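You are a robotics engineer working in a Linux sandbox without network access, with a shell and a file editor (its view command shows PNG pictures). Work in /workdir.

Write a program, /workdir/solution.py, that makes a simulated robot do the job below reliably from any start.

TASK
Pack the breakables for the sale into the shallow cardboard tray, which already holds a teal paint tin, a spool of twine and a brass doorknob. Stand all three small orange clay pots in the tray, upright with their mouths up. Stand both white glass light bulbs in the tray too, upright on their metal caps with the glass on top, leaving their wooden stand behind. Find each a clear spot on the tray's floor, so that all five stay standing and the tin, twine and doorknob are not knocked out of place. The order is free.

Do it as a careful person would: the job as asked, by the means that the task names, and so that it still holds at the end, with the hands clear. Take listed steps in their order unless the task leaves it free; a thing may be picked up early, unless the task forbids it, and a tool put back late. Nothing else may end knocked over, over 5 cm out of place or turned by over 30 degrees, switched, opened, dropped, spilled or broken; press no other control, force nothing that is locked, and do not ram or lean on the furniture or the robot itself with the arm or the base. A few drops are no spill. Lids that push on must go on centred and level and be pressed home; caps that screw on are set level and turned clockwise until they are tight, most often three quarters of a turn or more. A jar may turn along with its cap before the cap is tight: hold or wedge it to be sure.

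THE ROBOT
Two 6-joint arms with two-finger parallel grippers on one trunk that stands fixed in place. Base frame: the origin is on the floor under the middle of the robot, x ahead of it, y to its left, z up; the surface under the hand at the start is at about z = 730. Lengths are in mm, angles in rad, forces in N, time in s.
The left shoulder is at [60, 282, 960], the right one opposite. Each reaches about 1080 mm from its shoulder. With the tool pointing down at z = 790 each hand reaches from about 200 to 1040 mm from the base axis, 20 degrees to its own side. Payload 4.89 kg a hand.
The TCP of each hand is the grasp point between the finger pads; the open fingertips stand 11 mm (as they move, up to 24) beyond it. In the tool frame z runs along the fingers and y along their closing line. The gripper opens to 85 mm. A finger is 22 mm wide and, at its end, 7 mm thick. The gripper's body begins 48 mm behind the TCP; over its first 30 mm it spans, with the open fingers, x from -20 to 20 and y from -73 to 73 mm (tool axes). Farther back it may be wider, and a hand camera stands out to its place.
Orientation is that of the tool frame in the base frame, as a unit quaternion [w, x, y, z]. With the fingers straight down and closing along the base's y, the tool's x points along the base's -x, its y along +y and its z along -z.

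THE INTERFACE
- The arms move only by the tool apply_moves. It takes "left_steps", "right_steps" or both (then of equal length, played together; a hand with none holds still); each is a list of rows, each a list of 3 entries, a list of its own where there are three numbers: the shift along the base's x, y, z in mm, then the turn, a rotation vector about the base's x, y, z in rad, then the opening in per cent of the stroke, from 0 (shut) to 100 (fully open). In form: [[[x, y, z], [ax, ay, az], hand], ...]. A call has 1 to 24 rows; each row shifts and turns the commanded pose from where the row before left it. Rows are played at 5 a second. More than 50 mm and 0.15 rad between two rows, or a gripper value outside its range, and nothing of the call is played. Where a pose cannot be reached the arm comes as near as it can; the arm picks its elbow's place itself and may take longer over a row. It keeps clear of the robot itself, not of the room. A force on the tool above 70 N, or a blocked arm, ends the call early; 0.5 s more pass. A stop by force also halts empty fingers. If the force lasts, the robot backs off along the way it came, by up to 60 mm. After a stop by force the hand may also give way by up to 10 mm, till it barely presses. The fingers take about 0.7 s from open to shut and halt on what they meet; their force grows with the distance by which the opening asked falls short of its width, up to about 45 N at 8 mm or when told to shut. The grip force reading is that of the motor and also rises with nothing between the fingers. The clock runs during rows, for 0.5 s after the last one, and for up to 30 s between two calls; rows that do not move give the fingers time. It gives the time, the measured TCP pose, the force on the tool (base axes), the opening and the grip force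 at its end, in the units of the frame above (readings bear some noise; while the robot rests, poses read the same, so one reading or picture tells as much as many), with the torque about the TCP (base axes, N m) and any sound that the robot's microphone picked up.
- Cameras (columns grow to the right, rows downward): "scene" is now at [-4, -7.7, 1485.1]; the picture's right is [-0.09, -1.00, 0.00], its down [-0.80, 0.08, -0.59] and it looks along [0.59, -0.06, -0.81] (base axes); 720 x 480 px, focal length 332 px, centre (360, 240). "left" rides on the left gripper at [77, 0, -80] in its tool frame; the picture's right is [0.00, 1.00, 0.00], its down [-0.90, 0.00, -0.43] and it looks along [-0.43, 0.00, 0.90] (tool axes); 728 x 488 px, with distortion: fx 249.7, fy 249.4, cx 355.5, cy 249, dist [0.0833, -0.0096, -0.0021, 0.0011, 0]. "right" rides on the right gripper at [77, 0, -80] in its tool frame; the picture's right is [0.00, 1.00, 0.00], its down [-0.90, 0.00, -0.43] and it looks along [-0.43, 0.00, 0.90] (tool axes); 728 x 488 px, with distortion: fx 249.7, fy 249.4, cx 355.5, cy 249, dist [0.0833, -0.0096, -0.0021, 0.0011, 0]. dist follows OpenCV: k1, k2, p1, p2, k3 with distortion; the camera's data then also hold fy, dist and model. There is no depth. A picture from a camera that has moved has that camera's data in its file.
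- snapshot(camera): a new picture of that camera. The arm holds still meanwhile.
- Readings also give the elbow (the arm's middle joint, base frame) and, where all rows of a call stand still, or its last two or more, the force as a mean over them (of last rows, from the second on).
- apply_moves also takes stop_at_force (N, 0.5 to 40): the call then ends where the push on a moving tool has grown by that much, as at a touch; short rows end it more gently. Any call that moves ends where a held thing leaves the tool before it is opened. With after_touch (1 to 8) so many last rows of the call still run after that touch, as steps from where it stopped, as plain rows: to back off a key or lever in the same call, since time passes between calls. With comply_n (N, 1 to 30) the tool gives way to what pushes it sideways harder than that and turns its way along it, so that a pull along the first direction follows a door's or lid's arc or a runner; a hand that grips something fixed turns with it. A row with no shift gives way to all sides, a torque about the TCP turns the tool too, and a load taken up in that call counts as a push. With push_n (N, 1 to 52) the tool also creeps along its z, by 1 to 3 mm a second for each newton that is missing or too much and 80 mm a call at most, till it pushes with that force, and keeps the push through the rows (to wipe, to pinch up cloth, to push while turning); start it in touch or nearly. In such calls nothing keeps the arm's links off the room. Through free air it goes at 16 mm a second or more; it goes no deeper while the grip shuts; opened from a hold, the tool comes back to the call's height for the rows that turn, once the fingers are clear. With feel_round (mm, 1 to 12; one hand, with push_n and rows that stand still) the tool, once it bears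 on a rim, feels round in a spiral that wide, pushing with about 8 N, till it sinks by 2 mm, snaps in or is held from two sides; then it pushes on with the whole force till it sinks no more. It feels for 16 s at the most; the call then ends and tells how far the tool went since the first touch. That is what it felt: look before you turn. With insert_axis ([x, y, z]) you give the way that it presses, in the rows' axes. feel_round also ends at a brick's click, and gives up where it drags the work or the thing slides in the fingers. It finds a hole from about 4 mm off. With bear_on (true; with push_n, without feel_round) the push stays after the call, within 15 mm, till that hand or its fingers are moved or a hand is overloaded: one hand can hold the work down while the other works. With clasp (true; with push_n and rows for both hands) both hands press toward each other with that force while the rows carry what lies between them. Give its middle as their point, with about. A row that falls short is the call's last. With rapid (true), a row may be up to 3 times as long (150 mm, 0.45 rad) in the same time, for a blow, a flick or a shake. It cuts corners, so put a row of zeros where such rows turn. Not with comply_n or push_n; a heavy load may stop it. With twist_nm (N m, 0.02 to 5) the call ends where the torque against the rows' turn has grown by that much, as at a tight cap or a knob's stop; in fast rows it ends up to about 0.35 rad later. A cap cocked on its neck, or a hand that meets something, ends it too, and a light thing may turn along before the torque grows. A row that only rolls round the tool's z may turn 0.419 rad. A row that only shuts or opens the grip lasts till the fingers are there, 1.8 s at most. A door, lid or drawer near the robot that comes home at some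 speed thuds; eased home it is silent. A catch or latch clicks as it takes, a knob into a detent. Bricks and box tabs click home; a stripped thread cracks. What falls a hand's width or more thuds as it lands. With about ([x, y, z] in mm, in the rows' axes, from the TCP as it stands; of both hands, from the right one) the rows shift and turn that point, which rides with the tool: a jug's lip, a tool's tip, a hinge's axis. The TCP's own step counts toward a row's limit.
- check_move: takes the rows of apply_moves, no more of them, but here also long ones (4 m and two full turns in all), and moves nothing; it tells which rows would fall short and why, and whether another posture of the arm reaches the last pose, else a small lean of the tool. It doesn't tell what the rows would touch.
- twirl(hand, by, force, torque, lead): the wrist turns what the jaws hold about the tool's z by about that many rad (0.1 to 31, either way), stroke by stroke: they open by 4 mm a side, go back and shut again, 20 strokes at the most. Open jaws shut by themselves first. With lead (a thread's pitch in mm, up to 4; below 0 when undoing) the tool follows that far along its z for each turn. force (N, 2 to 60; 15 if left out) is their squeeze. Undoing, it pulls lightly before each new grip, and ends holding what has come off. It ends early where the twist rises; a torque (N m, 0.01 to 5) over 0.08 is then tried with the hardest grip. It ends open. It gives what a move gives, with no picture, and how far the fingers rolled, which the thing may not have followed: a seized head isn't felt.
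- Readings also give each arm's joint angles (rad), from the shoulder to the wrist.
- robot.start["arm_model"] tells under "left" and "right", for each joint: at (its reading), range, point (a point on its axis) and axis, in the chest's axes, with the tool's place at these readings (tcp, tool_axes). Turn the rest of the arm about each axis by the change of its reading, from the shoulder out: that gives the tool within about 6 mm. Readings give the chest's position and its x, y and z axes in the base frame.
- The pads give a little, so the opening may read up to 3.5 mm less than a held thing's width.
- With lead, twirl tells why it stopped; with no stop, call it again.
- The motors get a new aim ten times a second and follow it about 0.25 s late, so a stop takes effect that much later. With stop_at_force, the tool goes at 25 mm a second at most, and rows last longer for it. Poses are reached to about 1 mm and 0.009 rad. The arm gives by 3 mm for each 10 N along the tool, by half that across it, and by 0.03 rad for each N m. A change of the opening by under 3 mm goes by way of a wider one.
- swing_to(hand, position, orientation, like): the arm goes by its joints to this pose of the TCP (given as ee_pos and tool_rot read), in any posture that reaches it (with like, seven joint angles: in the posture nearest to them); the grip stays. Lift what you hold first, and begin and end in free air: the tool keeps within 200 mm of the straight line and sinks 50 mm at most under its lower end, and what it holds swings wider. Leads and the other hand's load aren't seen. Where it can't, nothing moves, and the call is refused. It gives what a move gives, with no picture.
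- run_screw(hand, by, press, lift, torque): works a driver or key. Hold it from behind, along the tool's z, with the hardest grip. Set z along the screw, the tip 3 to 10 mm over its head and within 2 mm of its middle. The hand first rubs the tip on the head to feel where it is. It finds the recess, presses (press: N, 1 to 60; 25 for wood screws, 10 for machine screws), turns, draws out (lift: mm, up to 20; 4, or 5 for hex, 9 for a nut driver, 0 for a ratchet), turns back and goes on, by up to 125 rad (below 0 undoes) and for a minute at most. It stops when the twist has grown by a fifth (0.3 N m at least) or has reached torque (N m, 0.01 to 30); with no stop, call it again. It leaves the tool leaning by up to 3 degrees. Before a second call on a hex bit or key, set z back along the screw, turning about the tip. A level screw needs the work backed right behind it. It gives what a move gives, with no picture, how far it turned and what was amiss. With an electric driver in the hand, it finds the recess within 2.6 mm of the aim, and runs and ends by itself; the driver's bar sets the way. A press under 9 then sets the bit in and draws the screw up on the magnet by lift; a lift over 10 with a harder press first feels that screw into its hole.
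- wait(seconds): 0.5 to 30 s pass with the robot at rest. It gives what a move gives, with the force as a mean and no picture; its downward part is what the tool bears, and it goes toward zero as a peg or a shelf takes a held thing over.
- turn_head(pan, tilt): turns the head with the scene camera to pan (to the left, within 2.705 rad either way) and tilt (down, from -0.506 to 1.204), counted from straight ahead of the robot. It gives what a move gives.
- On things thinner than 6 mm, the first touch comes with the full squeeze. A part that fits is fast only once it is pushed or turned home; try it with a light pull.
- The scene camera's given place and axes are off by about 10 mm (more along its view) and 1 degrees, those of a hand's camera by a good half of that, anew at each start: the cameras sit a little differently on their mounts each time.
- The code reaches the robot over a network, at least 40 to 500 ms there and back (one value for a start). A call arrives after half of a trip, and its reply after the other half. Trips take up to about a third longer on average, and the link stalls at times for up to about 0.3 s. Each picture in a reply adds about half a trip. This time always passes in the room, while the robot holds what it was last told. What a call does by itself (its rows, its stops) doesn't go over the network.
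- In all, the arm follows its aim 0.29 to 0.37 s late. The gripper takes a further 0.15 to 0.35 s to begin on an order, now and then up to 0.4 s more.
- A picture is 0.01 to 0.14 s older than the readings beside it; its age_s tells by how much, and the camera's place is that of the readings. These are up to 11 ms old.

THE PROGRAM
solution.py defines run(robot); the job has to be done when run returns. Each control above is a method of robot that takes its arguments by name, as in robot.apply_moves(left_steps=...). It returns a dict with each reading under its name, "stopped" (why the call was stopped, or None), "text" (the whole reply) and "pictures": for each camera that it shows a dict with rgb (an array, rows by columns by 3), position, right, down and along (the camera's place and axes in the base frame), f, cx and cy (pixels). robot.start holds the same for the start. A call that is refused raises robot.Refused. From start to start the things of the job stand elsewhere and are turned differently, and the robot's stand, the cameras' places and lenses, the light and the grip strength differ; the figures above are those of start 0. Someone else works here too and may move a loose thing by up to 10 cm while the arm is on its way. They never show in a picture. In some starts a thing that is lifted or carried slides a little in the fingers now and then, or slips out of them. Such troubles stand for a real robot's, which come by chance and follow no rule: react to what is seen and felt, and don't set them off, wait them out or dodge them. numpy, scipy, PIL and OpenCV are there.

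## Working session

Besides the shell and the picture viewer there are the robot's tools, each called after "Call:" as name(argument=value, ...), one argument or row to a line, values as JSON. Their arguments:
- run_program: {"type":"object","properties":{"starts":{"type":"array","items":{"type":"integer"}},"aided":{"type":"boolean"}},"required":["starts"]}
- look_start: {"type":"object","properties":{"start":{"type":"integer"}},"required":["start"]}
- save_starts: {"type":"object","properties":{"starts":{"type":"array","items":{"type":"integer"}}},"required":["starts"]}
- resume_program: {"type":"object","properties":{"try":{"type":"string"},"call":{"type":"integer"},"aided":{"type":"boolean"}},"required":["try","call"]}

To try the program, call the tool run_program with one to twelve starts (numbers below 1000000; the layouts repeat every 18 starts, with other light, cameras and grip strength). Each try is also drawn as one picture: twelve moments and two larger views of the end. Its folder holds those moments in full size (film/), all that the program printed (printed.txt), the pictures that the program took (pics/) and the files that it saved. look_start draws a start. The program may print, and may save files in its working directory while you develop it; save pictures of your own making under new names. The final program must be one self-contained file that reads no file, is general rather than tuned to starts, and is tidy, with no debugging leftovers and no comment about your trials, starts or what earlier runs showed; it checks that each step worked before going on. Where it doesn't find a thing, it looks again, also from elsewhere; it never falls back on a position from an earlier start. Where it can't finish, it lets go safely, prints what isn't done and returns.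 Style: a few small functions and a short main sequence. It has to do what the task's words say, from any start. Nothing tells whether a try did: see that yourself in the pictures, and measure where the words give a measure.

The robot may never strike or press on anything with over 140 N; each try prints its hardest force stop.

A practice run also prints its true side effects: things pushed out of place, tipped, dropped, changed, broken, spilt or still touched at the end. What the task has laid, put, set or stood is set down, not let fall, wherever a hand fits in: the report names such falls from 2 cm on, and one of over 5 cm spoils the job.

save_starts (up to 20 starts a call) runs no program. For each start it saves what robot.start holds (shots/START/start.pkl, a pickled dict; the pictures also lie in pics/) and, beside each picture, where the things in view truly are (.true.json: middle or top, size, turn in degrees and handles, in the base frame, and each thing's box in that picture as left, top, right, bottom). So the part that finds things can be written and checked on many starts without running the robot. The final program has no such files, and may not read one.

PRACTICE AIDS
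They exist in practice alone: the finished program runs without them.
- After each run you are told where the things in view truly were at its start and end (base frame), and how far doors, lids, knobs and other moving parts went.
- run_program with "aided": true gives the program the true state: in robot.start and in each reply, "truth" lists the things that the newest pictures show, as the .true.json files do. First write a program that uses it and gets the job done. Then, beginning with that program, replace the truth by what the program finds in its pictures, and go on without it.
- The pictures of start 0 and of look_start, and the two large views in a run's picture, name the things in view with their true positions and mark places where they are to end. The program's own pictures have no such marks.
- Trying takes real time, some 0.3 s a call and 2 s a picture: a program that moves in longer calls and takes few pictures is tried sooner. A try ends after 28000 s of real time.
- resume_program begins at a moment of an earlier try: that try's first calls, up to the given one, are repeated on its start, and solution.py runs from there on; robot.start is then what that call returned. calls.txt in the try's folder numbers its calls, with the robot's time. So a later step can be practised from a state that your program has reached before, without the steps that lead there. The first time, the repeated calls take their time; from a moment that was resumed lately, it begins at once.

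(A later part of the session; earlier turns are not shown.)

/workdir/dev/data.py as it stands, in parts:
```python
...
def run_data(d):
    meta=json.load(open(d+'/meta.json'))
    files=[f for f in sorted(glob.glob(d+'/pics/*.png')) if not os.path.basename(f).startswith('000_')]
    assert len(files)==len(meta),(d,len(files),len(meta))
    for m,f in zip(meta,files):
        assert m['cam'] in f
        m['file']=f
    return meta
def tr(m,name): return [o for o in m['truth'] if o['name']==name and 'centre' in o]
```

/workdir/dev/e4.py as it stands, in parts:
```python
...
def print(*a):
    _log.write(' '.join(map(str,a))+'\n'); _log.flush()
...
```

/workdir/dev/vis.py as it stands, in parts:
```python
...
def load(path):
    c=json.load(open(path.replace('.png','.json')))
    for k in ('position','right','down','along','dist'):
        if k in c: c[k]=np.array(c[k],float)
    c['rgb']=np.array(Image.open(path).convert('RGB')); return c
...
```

View /workdir/v.png

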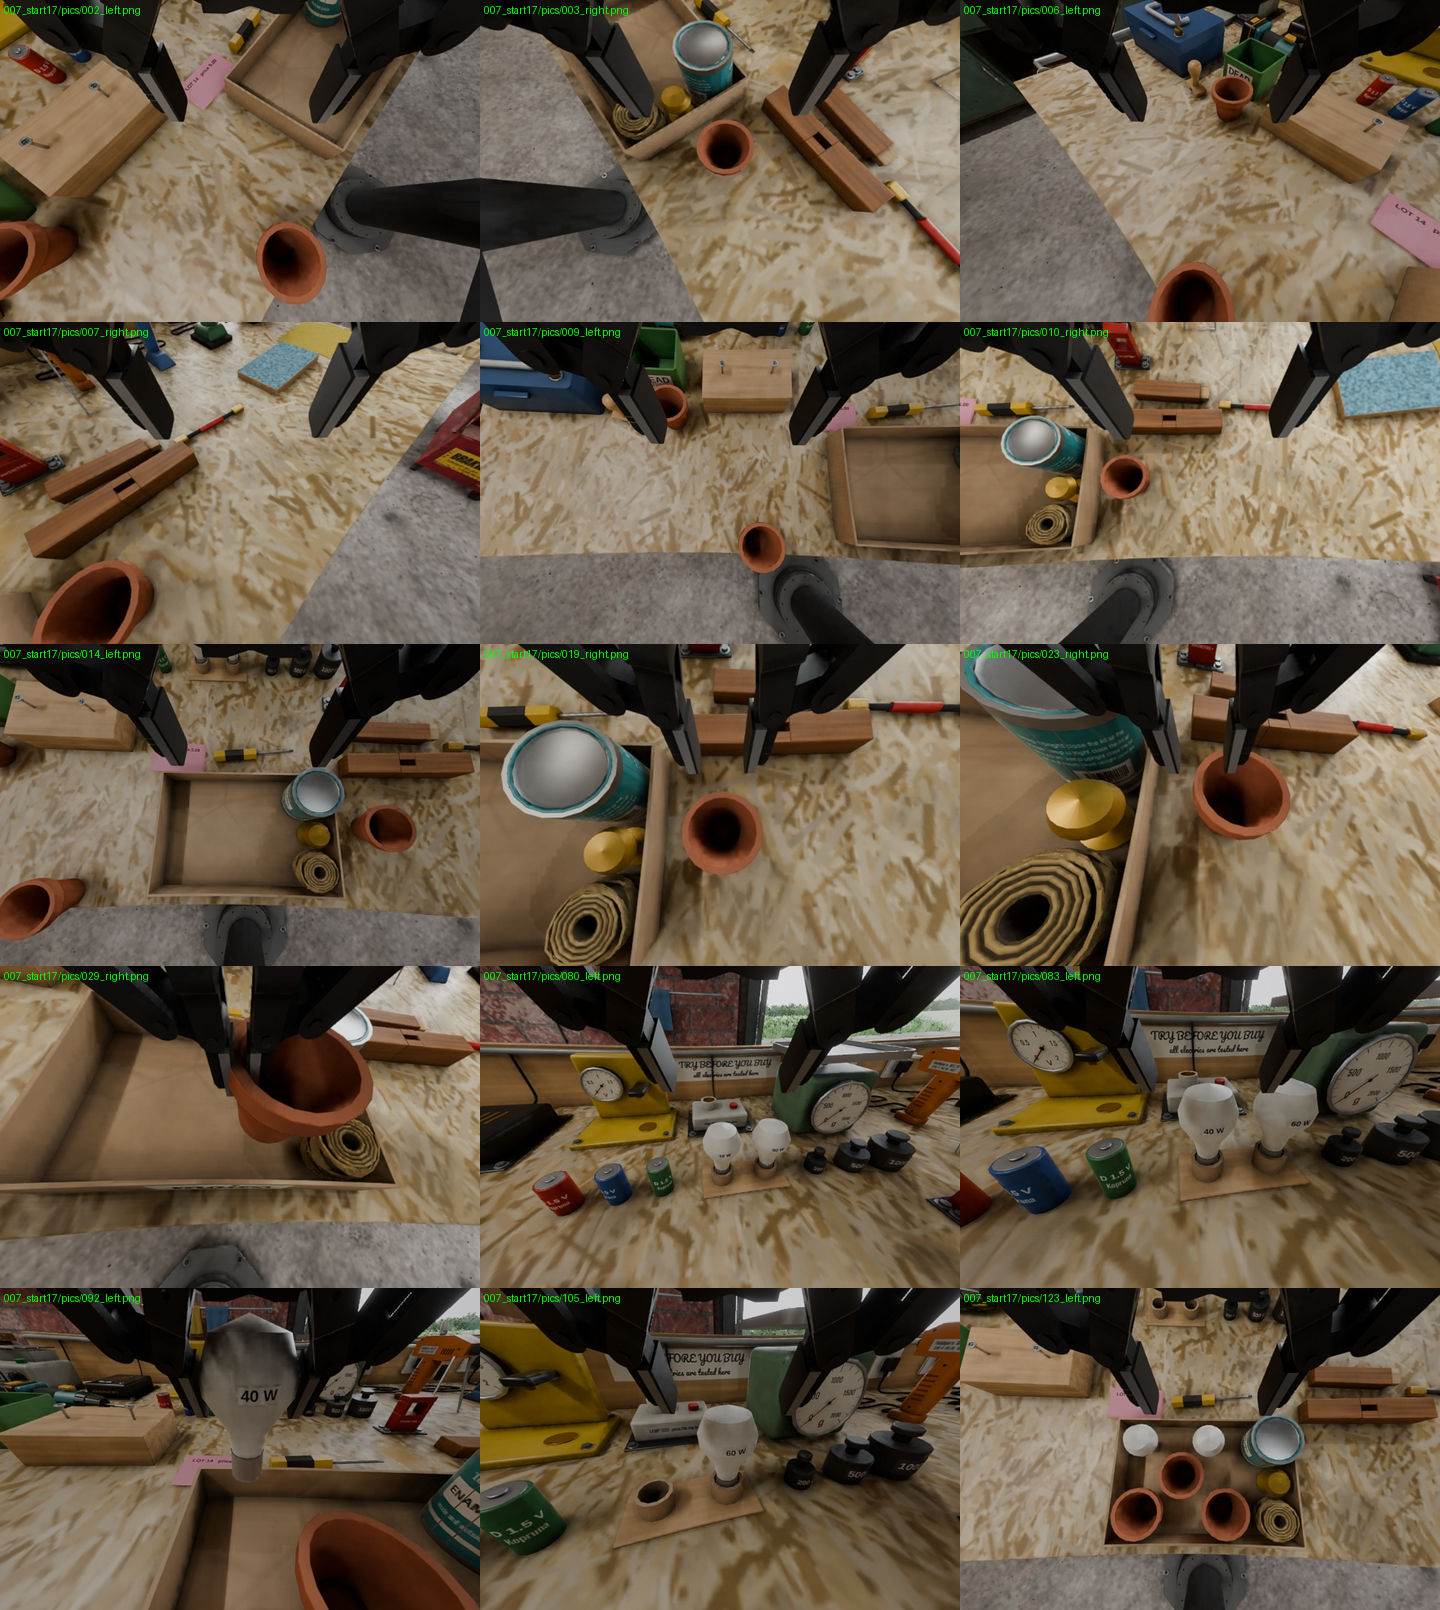

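```bash
cd /workdir; ls; ls dev runs | head -80; cat dev/lib0.py; cat dev/c1.py; cat dev/vis.py dev/data.py dev/mont.py
```

```text
dev
m0.png
m1.png
m2.png
pics
runs
shots
solution.py
start0
v.png
v2.png
dev:
c1.py
data.py
e1.py
e2.py
e3.py
e4.py
lg.sh
lib0.py
mont.py
vis.py

runs:
002_start0
003_start0
004_start1
004_start2
004_start3
004_start4
004_start5
004_start6
005_start10
005_start11
005_start12
005_start13
005_start16
005_start7
005_start8
005_start9
006_start10
006_start2
006_start3
007_start0
007_start1
007_start12
007_start14
007_start16
007_start17
007_start2
007_start4
007_start7
007_start8
import numpy as np, cv2, time
from scipy.spatial.transform import Rotation as Rot
R0=np.diag([-1.,1,-1])
def orient(az=0,tilt=0,roll=0):
    return (Rot.from_euler('z',az,degrees=True)*Rot.from_euler('y',-tilt,degrees=True)).as_matrix()@R0@Rot.from_euler('z',roll,degrees=True).as_matrix()
class Arm:
    def __init__(s,robot,side,st): s.r=robot; s.side=side; s.st=st; s.grip=100
    @property
    def p(s): return np.array(s.st['last'][s.side+'_ee_pos'],float)
    @property
    def R(s):
        w,x,y,z=s.st['last'][s.side+'_tool_rot']; return Rot.from_quat([x,y,z,w]).as_matrix()
    def rows(s,p,R,grip,step=45,astep=.14):
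        d=np.array(p,float)-s.p; a=Rot.from_matrix(R@s.R.T).as_rotvec()
        n=int(max(1,np.ceil(np.linalg.norm(d)/step),np.ceil(np.linalg.norm(a)/astep)))
        return [[(d/n).tolist(),(a/n).tolist(),grip]]*n
    def go(s,p,R=None,grip=None,step=45,**k):
        R=s.R if R is None else R
        if grip is not None: s.grip=grip
        rows=s.rows(p,R,s.grip,step)
        for i in range(0,len(rows),24):
            r=s.r.apply_moves(**{s.side+'_steps':rows[i:i+24]},**k); s.st['last']=r
            if r['stopped']: break
        return r
    def hand(s,g,n=1):
        s.grip=g
        r=s.r.apply_moves(**{s.side+'_steps':[[[0,0,0],[0,0,0],g]]*n}); s.st['last']=r; return r
    def rep(s,tag=''):
        r=s.st['last']; k=s.side
        print(tag,'t',r['time'],k,r[k+'_ee_pos'],r[k+'_tool_rot'],'F',r[k+'_contact_force'],'T',r[k+'_torque'],'w',r[k+'_width'],'gf',r[k+'_gripper_force'],'q',r[k+'_joint angles'])
def things(r,name): return [o for o in (r['truth']['things'] if isinstance(r['truth'],dict) else r['truth']) if o['name']==name and 'centre' in o]
import json
META=[]
def snap(robot,cam,tag,st):
    r=robot.snapshot(camera=cam)
    META.append(dict(cam=cam,tag=tag,truth=r['truth'],read={k:v for k,v in st['last'].items() if k.startswith(cam) and 'steps' not in k}))
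    json.dump(META,open('meta.json','w')); return r
def both(robot,st,L,Rr,p,az,tilt):
    a=L.rows(p,orient(az,tilt),100); b=Rr.rows([p[0],-p[1],p[2]],orient(-az,tilt),100)
    z=[[[0,0,0],[0,0,0],100]]; n=max(len(a),len(b))+2
    st['last']=robot.apply_moves(left_steps=a+z*(n-len(a)),right_steps=b+z*(n-len(b)))
def near(robot,cam,name,p,tag,st):
    r=snap(robot,cam,tag,st)
    if not things(r,name): r=snap(robot,'scene','scene2',st)
    o=min(things(r,name),key=lambda o:np.linalg.norm(np.array(o['centre'][:2])-p[:2]))
    return np.array(o['centre']),o['tilt']
def run(robot):
    st={'last':robot.start}
    L=Arm(robot,'left',st); Rr=Arm(robot,'right',st)
    park={'left':[520,480,1000],'right':[520,-480,1000]}
    T=np.array([o['top'] for o in robot.start['truth'] if o['name']=='cob tray' and 'top' in o][0])
    pots=sorted([np.array(o['centre']) for o in things(robot.start,'clay pot')],key=lambda p:p[1])
    bulbs=[np.array(o['centre']) for o in things(robot.start,'light bulb')]
    for p,az,tilt in (([520,280,950],-55,-10),([500,440,950],45,5),([520,420,1030],0,-15)):
        both(robot,st,L,Rr,p,az,tilt); snap(robot,'left','cal',st); snap(robot,'right','cal',st)
    snap(robot,'scene','scene',st)
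    def over(A,xy,h,tag):
        R=orient(0,-15); cam=R@np.array([77,0,-80]); A.go(np.array([xy[0],xy[1],h])-cam,R); A.hand(A.grip); return snap(robot,A.side,tag,st)
    over(L,T,1120,'tray'); L.go(park['left'],orient())
    for p,spot in zip(pots,([-62,-35],[-62,122],[5,44])):
        A=Rr if p[1]<T[1] else L
        sg=1 if spot[1]<0 else -1
        Rp=Rot.from_euler('x',-10*sg,degrees=True).as_matrix()@orient(); off=np.array([0,33.5*sg,0]); z=Rp[:,2]
        A.grip=35
        over(A,p,990,'over pot')
        for attempt in range(3):
            g=p+off+[0,0,30]
            A.go(g-70*z,Rp,grip=35); A.go(g-55*z)
            q,tl=near(robot,A.side,'clay pot',p,'pre pot',st)
            if tl>20: break
            if np.linalg.norm(q-p)>3: p=q; continue
            A.go(g,step=15); A.hand(0,2)
            S=np.array([T[0]+spot[0],T[1]+spot[1],0])+off
            r=A.go(A.p+[0,0,85])
            if not r['stopped']: r=A.go(S+[0,0,880])
            if not r['stopped']: snap(robot,A.side,'held pot',st); r=A.go(S+[0,0,820])
            if r['stopped'] or r[A.side+'_width']<3:
                A.hand(35,3); p,tl=near(robot,A.side,'clay pot',A.p,'lost pot',st); A.go(A.p+[0,0,60]); continue
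            A.go(S+[0,0,785],step=4,stop_at_force=3)
            A.hand(25); A.go(A.p-40*z); A.go(A.p+[0,0,60]); break
        if A is Rr: A.go(park['right'],orient())
    for p,spot in zip(bulbs,([68,118],[66,-5])):
        A=L
        az=np.degrees(np.arctan2(p[1]-282,p[0]-60))
        R=orient(az,32); z=R[:,2]
        g=np.array([p[0],p[1],p[2]+23.])
        A.go(g-70*z+[-60,0,80],R,grip=86); A.hand(86); snap(robot,'left','far bulb',st)
        A.go(g-75*z); A.go(g-70*z)
        q,tl=near(robot,A.side,'light bulb',p,'pre bulb',st)
        A.go(g,step=15); A.go(g); A.hand(58,2)
        r=A.go(A.p+[0,0,35],step=10)
        if not r['stopped']: r=A.go(A.p+[-50,0,50])
        if not r['stopped']: r=A.go([T[0]+spot[0],T[1]+spot[1],895],orient(0,32))
        snap(robot,'left','held bulb',st)
        if not r['stopped']: r=A.go([T[0]+spot[0],T[1]+spot[1],825])
        if r['stopped'] or r[A.side+'_width']<53: A.go(A.p+[0,0,60]); continue
        A.go([T[0]+spot[0],T[1]+spot[1],795],step=3,stop_at_force=2)
        A.hand(84,2); A.go(A.p-60*A.R[:,2]); A.go(A.p+[0,0,70])
    over(L,T,1120,'end')
import json, numpy as np, cv2
from PIL import Image
def load(path):
    c=json.load(open(path.replace('.png','.json')))
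    for k in ('position','right','down','along','dist'):
        if k in c: c[k]=np.array(c[k],float)
    c['rgb']=np.array(Image.open(path).convert('RGB')); return c
def proj(c,P):
    P=np.asarray(P,float); d=P-c['position']
    z=d@c['along']; x=d@c['right']/z; y=d@c['down']/z
    if 'dist' in c:
        k1,k2,p1,p2,k3=c['dist']; r2=x*x+y*y; g=1+k1*r2+k2*r2*r2+k3*r2**3
        x,y=x*g+2*p1*x*y+p2*(r2+2*x*x), y*g+p1*(r2+2*y*y)+2*p2*x*y
    return np.stack([c['f']*x+c['cx'],c.get('fy',c['f'])*y+c['cy']],-1)
def plane_view(c,o,u,v,nu,nv,res):
    a=np.arange(-nu,nu,res); b=np.arange(nv[1],nv[0],-res)
    P=np.array(o)+a[None,:,None]*np.array(u)+b[:,None,None]*np.array(v)
    uv=proj(c,P).astype(np.float32)
    return cv2.remap(c['rgb'],uv[...,0],uv[...,1],cv2.INTER_CUBIC)
import json,glob,os,numpy as np
from vis import load
def run_data(d):
    meta=json.load(open(d+'/meta.json'))
    files=[f for f in sorted(glob.glob(d+'/pics/*.png')) if not os.path.basename(f).startswith('000_')]
    assert len(files)==len(meta),(d,len(files),len(meta))
    for m,f in zip(meta,files):
        assert m['cam'] in f
        m['file']=f
    return meta
def tr(m,name): return [o for o in m['truth'] if o['name']==name and 'centre' in o]
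import sys
from PIL import Image, ImageDraw
def mont(files,out,cols=2,scale=1.0,rot=False):
    ims=[Image.open(f).convert('RGB') for f in files]
    w=int(728*scale);h=int(488*scale)
    W=Image.new('RGB',(w*cols,h*((len(ims)+cols-1)//cols)))
    for i,(im,f) in enumerate(zip(ims,files)):
        if rot and 'scene' not in f: im=im.rotate(180)
        im=im.resize((int(im.width*scale),int(im.height*scale)),Image.LANCZOS)
        ImageDraw.Draw(im).text((4,4),'/'.join(f.split('/')[-3:]),fill=(0,255,0))
        W.paste(im,((i%cols)*w,(i//cols)*h))
    W.save(out)
if __name__=='__main__':
    mont(sys.argv[4:],sys.argv[1],int(sys.argv[2]),float(sys.argv[3]),True)
```

```bash
cd /workdir; ls runs/007_start0/pics | grep png | tr '\n' ' '; cat runs/007_start0/pics/001_left.json; python3 - <<'E'
import sys; sys.path.insert(0,'dev')
from data import *
m=run_data('runs/007_start0')
for x in m: print(x['file'].split('/')[-1],x['tag'])
print(json.dumps(m[7]['truth'])[:3500])
print(m[7]['read'])
E
python3 dev/mont.py m0.png 3 0.8 $(ls runs/007_start0/pics/*.png | sed -n 4,12p)
```

```text
000_left.png 000_right.png 000_scene.png 002_left.png 003_right.png 006_left.png 007_right.png 009_left.png 010_right.png 011_scene.png 014_left.png 019_right.png 023_right.png 029_right.png 041_left.png 044_left.png 051_left.png 061_left.png 064_left.png 071_left.png 081_left.png 084_left.png 093_left.png 103_left.png 106_left.png 115_left.png 124_left.png 002_left.png cal
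003_right.png cal
006_left.png cal
007_right.png cal
009_left.png cal
010_right.png cal
011_scene.png scene
014_left.png tray
019_right.png over pot
023_right.png pre pot
029_right.png held pot
041_left.png over pot
044_left.png pre pot
051_left.png held pot
061_left.png over pot
064_left.png pre pot
071_left.png held pot
081_left.png far bulb
084_left.png pre bulb
093_left.png held bulb
103_left.png far bulb
106_left.png pre bulb
115_left.png held bulb
124_left.png end
[{"name": "clay pot", "centre": [402.0, -361.0, 765.0], "size": [80.0, 80.0, 71.0], "yaw": -80.0, "tilt": 0, "foot_top_z": [730.0, 801.0]}, {"name": "cob tray", "top": [475.0, -50.0, 734.0], "size": [348.0, 228.0], "yaw": -90.0}, {"name": "clay pot", "centre": [359.0, 392.0, 765.0], "size": [80.0, 80.0, 71.0], "yaw": -117.0, "tilt": 0, "foot_top_z": [730.0, 801.0]}, {"name": "clay pot", "centre": [538.0, 389.0, 765.0], "size": [80.0, 80.0, 71.0], "yaw": 6.0, "tilt": 0, "foot_top_z": [730.0, 801.0]}, {"name": "light bulb", "centre": [900.0, 70.0, 788.0], "size": [58.0, 58.0, 101.0], "yaw": -90.0, "tilt": 0, "foot_top_z": [738.0, 839.0]}, {"name": "light bulb", "centre": [900.0, -10.0, 788.0], "size": [58.0, 58.0, 101.0], "yaw": -90.0, "tilt": 0, "foot_top_z": [738.0, 839.0]}, {"name": "enamel tin", "centre": [543.0, -175.0, 783.0], "size": [87.0, 87.0, 99.0], "yaw": 180.0, "tilt": 0, "foot_top_z": [734.0, 833.0]}, {"name": "twine spool", "centre": [400.0, -185.0, 764.0], "size": [70.0, 70.0, 60.0], "yaw": 180.0, "tilt": 0, "foot_top_z": [734.0, 794.0]}, {"name": "brass doorknob", "centre": [467.0, -190.0, 764.0], "size": [50.0, 50.0, 60.0], "yaw": 180.0, "tilt": 0, "foot_top_z": [734.0, 794.0]}, {"name": "cob tray", "centre": [475.0, -50.0, 757.0], "size": [360.0, 240.0, 55.0], "yaw": -90.0, "tilt": 0, "foot_top_z":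 [730.0, 785.0]}, {"name": "chair leg", "centre": [625.0, -390.0, 750.0], "size": [240.0, 44.0, 40.0], "yaw": -90.0, "tilt": 0, "foot_top_z": [730.0, 770.0]}, {"name": "long screwdriver", "centre": [659.0, -61.0, 742.0], "size": [181.0, 28.0, 24.0], "yaw": -85.0, "tilt": 0, "foot_top_z": [730.0, 754.0]}, {"name": "chair rail", "centre": [710.0, -391.0, 742.0], "size": [40.0, 25.0, 182.0], "yaw": 176.0, "tilt": 90, "foot_top_z": [730.0, 755.0]}, {"name": "sale ticket", "centre": [650.0, 120.0, 731.0], "size": [127.0, 76.0, 2.0], "yaw": -92.0, "tilt": 0, "foot_top_z": [730.0, 732.0]}, {"name": "earth strap", "centre": [670.0, -600.0, 737.0], "size": [190.0, 18.0, 14.0], "yaw": -95.0, "tilt": 0, "foot_top_z": [730.0, 744.0]}, {"name": "right screw", "centre": [720.0, 275.0, 806.0], "moves": "slides", "axis": [0.0, 0.0, -1.0], "now": 0.0, "shut_open": [0.0, 24.0]}]
{'left_ee_pos': [528.5, -47.9, 1024.6], 'left_tool_rot': [-0.132, 0.001, 0.991, 0.0], 'left_contact_force': [-0.4, -1.0, 0.9], 'left_mean force': [0.16, -0.05, 0.11], 'left_torque': [0.01, -0.04, -0.03], 'left_width': 85.2, 'left_gripper_force': 0.0, 'left_joint angles': [0.532, 0.517, 0.0, 1.18, 1.464, 1.438, 0.515], 'left_elbow': [238.3, 308.0, 1328.8], "left joints allow a turn about the tool's z of": [3.491, -2.443]}cat: runs/007_start0/pics/001_left.json: No such file or directory
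```

View /workdir/m0.png

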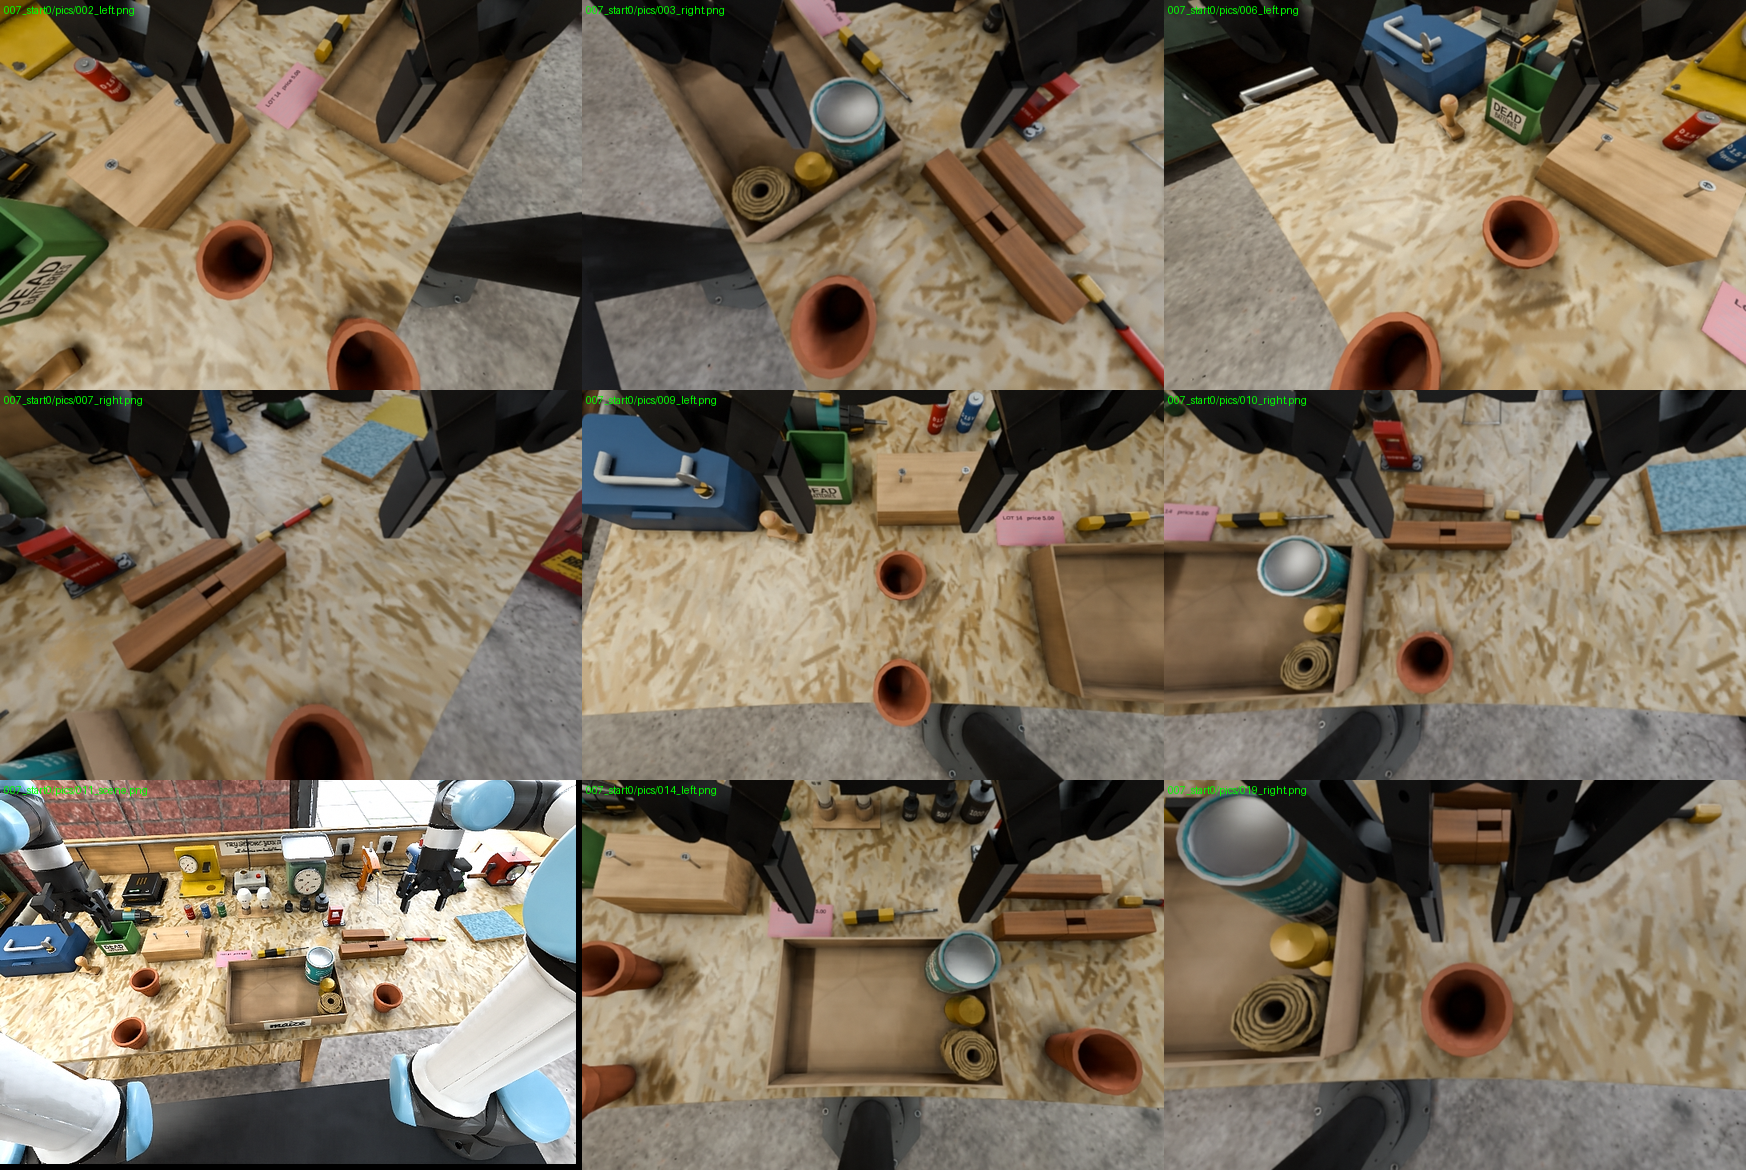

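```bash
cd /workdir; cat runs/007_start0/pics/002_left.json; echo; cat runs/007_start0/pics/011_scene.json; echo
cat > dev/p1.py <<'E'
import itertools
import cv2
import numpy as np
from scipy import ndimage, optimize
from scipy.spatial.transform import Rotation

TABLE = 730.0
UP = np.array([0.0, 0.0, 1.0])

class View:
    """A picture with its camera; mount is the camera's correction (shift, turn) in its own axes."""

    def __init__(self, picture, mount=np.zeros(6)):
        self.picture = picture
        self.rgb = np.asarray(picture["rgb"])
        axes = np.column_stack([picture[k] for k in ("right", "down", "along")])
        self.position = np.asarray(picture["position"]) + axes @ mount[:3]
        self.axes = axes @ Rotation.from_rotvec(mount[3:]).as_matrix()

    def pixels(self, points):
        c = self.picture
        local = (points - self.position) @ self.axes
        depth = np.maximum(local[..., 2], 1e-3)
        x, y = np.clip(local[..., 0] / depth, -2, 2), np.clip(local[..., 1] / depth, -2, 2)
        k1, k2, p1, p2, k3 = c.get("dist", np.zeros(5))
        r2 = np.minimum(x * x + y * y, 4)
        gain = 1 + r2 * (k1 + r2 * (k2 + r2 * k3))
        u = x * gain + 2 * p1 * x * y + p2 * (r2 + 2 * x * x)
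        v = y * gain + 2 * p2 * x * y + p1 * (r2 + 2 * y * y)
        return np.stack([c["f"] * u + c["cx"], c.get("fy", c["f"]) * v + c["cy"]], -1)

    def sample(self, image, points):
        uv = self.pixels(points).astype(np.float32)
        return cv2.remap(image, uv[..., 0], uv[..., 1], cv2.INTER_LINEAR)

def grid(centre, half, z, step):
    x, y = (np.arange(c - h, c + h + step / 2, step) for c, h in zip(centre, np.broadcast_to(half, 2)))
    return np.stack(np.broadcast_arrays(x[:, None], y[None, :], float(z)), -1)

def calibrate(pictures, dbg=False):
    views = [View(p) for p in pictures]
    plane = grid(np.mean([v.position for v in views], 0)[:2], 400, TABLE, 1.0)
    maps = []
    for view in views:
        grey = view.sample(cv2.cvtColor(view.rgb, cv2.COLOR_RGB2GRAY), plane).astype(np.float32)
        detail = (cv2.GaussianBlur(grey, (0, 0), 1.5) + 5) / (cv2.GaussianBlur(grey, (0, 0), 10) + 5)
        maps.append(np.clip(detail, .75, 1.25))
    pairs = []
    H, S = 20, 24
    for i, j in itertools.combinations(range(len(views)), 2):
        found = []
        for r, c in itertools.product(range(H + S, 800 - H - S, 25), repeat=2):
            patch = maps[i][r - H:r + H + 1, c - H:c + H + 1]
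            if patch.std() < 0.015: continue
            match = cv2.matchTemplate(maps[j][r - H - S:r + H + S + 1, c - H - S:c + H + S + 1], patch, cv2.TM_CCOEFF_NORMED)
            a, b = np.unravel_index(match.argmax(), match.shape)
            if match[a, b] > 0.75 and 0 < a < 2 * S and 0 < b < 2 * S:
                sub = lambda m: (m[0] - m[2]) / (2 * (m[0] - 2 * m[1] + m[2]) - 1e-9)
                found.append([plane[r, c], plane[r, c] + [a - S + sub(match[a - 1:a + 2, b]), b - S + sub(match[a, b - 1:b + 2]), 0]])
        if found: pairs.append((i, j, np.array(found)))
    def on_table(k, points, mount):
        moved = View(pictures[k], mount)
        rays = (points - views[k].position) @ views[k].axes @ moved.axes.T
        return (moved.position + rays * ((TABLE - moved.position[2]) / rays[:, 2:]))[:, :2]
    def misfit(mount):
        gaps = [(on_table(i, f[:, 0], mount) - on_table(j, f[:, 1], mount)).ravel() for i, j, f in pairs]
        return np.concatenate(gaps + [mount / [20, 20, 20, .04, .04, .04]])
    mount = np.zeros(6)
    for scale in (4, 1.5, 0.5):
        mount = optimize.least_squares(misfit, mount, loss="cauchy", f_scale=scale, x_scale=[1, 1, 1, .004, .004, .004]).x
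    if dbg:
        e = np.abs(misfit(mount)); e0=np.abs(misfit(mount*0))
        print([len(f) for _, _, f in pairs], 'med0 %.2f med %.2f in %.2f' % (np.median(e0), np.median(e), (e < 1).mean()), mount[:3].round(1), np.degrees(mount[3:]).round(2))
    return mount
E
cat > dev/t1.py <<'E'
import sys,time,pickle; sys.path.insert(0,'dev')
from data import *; from p1 import *
M={}
for d in sorted(glob.glob('runs/007_start*')):
    m=run_data(d)
    for cam in ('left','right'):
        t=time.time(); print(d[9:],cam,end=' ')
        M[d,cam]=calibrate([load(x['file']) for x in m if x['tag']=='cal' and x['cam']==cam],True)
print(time.time()-t)
pickle.dump(M,open('dev/mounts.pkl','wb'))
E
python3 dev/t1.py
```

```text
{"position": [484.2, 331.7, 1041.9], "right": [0.8192, 0.5735, 0.0003], "down": [0.5526, -0.7895, 0.267], "along": [0.1534, -0.2186, -0.9636], "f": 249.7, "cx": 355.5, "cy": 249.0, "fy": 249.4, "dist": [0.0833, -0.0096, -0.0021, 0.0011, 0], "model": "radial", "age_s": 0.12}
{"position": [-4.0, -7.7, 1485.1], "right": [-0.0935, -0.9956, 0.0], "down": [-0.8026, 0.0753, -0.5918], "along": [0.5892, -0.0553, -0.8061], "f": 332.3, "cx": 360.0, "cy": 240.0, "age_s": 0.11}
start0 left [123, 280, 243] med0 4.76 med 0.26 in 0.75 [ 4.3 -4.6 -4.5] [-0.4   0.27  0.04]
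start0 right [159, 295, 295] med0 2.77 med 0.43 in 0.61 [ 4.3 -0.7  1.8] [-0.15 -0.06 -0.01]
start1 left [161, 252, 249] med0 2.70 med 0.23 in 0.76 [  0.1   5.2 -10.4] [-0.03 -0.31 -0.43]
start1 right [127, 224, 239] med0 2.22 med 0.44 in 0.62 [ 0.   4.3 -9.2] [-0.1   0.01  0.23]
start12 left [144, 238, 258] med0 4.45 med 0.22 in 0.79 [2.4 0.9 2.9] [-0.69 -0.25 -0.75]
start12 right [138, 237, 278] med0 4.59 med 0.42 in 0.62 [-0.3  4.3  3.4] [ 0.14 -0.18 -1.01]
start14 left [149, 216, 226] med0 2.02 med 0.27 in 0.73 [-3.9  0.9 -1. ] [-0.34  0.67  0.04]
start14 right [147, 242, 252] med0 2.17 med 0.36 in 0.63 [-0.9  3.1 -0.8] [0.13 0.07 0.67]
start16 left [181, 254, 248] med0 7.82 med 0.19 in 0.81 [-8.  -8.1  3. ] [ 0.02 -0.05 -0.  ]
start16 right [168, 231, 240] med0 4.08 med 0.31 in 0.63 [ 3.9 -4.6 -6.6] [-0.21  0.    0.4 ]
start17 left [171, 234, 250] med0 2.11 med 0.18 in 0.79 [ 1.3  0.5 -0.2] [ 0.31  0.38 -0.69]
start17 right [157, 276, 295] med0 2.30 med 0.26 in 0.66 [-2.  -1.4 11.1] [0.12 0.13 0.6 ]
start2 left [154, 265, 267] med0 4.10 med 0.25 in 0.76 [ 5.5 -0.3 -1.3] [ 0.58 -0.29 -0.56]
start2 right [168, 297, 263] med0 3.38 med 0.62 in 0.55 [ 3.7 -2.5  0.2] [ 0.37 -0.31 -0.32]
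start4 left [131, 269, 253] med0 2.80 med 0.27 in 0.70 [ 2.9 -1.3 -8.7] [-0.53 -0.01  0.41]
start4 right [144, 270, 291] med0 3.06 med 0.58 in 0.58 [ 0.7 -0.6 10.9] [ 0.51 -0.24 -0.11]
start7 left [170, 273, 268] med0 5.93 med 0.22 in 0.74 [ 0.1 -6.  -6.9] [ 0.11  0.02 -0.07]
start7 right [154, 295, 263] med0 6.19 med 0.37 in 0.65 [-2.9 -2.3 -7.8] [ 0.08 -0.5  -0.17]
start8 left [140, 230, 218] med0 3.11 med 0.26 in 0.73 [ 3.1  4.3 -4.8] [0.3  0.16 0.22]
start8 right [157, 294, 282] med0 3.16 med 0.40 in 0.62 [-0.8 -3.5 -4.6] [-0.05  0.12 -0.05]
0.33055591583251953
```

```bash
cd /workdir; cat > dev/t2.py <<'E'
import sys,time,pickle; sys.path.insert(0,'dev')
from data import *; from p1 import *
from PIL import Image
M=pickle.load(open('dev/mounts.pkl','rb'))
# ortho pictures at the rim plane with true circles
tiles=[]
for d in sorted(glob.glob('runs/007_start*')):
    m=run_data(d); row=[]
    for x in m:
        if x['tag'] in('pre pot','over pot'):
            v=View(load(x['file']),M[d,x['cam']])
            ps=tr(x,'clay pot')
            if not ps: continue
            o=min(ps,key=lambda o:np.linalg.norm(np.array(o['centre'][:2])-v.position[:2]))
            G=grid(o['centre'][:2],60,800.5,0.6)
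            im=v.sample(v.rgb,G)[::-1,::-1].copy()
            for a in np.arange(0,6.28,.15):
                im[int(round(100+40/.6*np.sin(a))),int(round(100+40/.6*np.cos(a)))]=(0,255,0)
            row.append(im[:200,:200])
    row=(row+[row[0]*0]*8)[:8]
    tiles.append(np.hstack(row))
Image.fromarray(np.vstack(tiles[:8])).save('v.png')
E
python3 dev/t2.py
```

```text
(no output)
```

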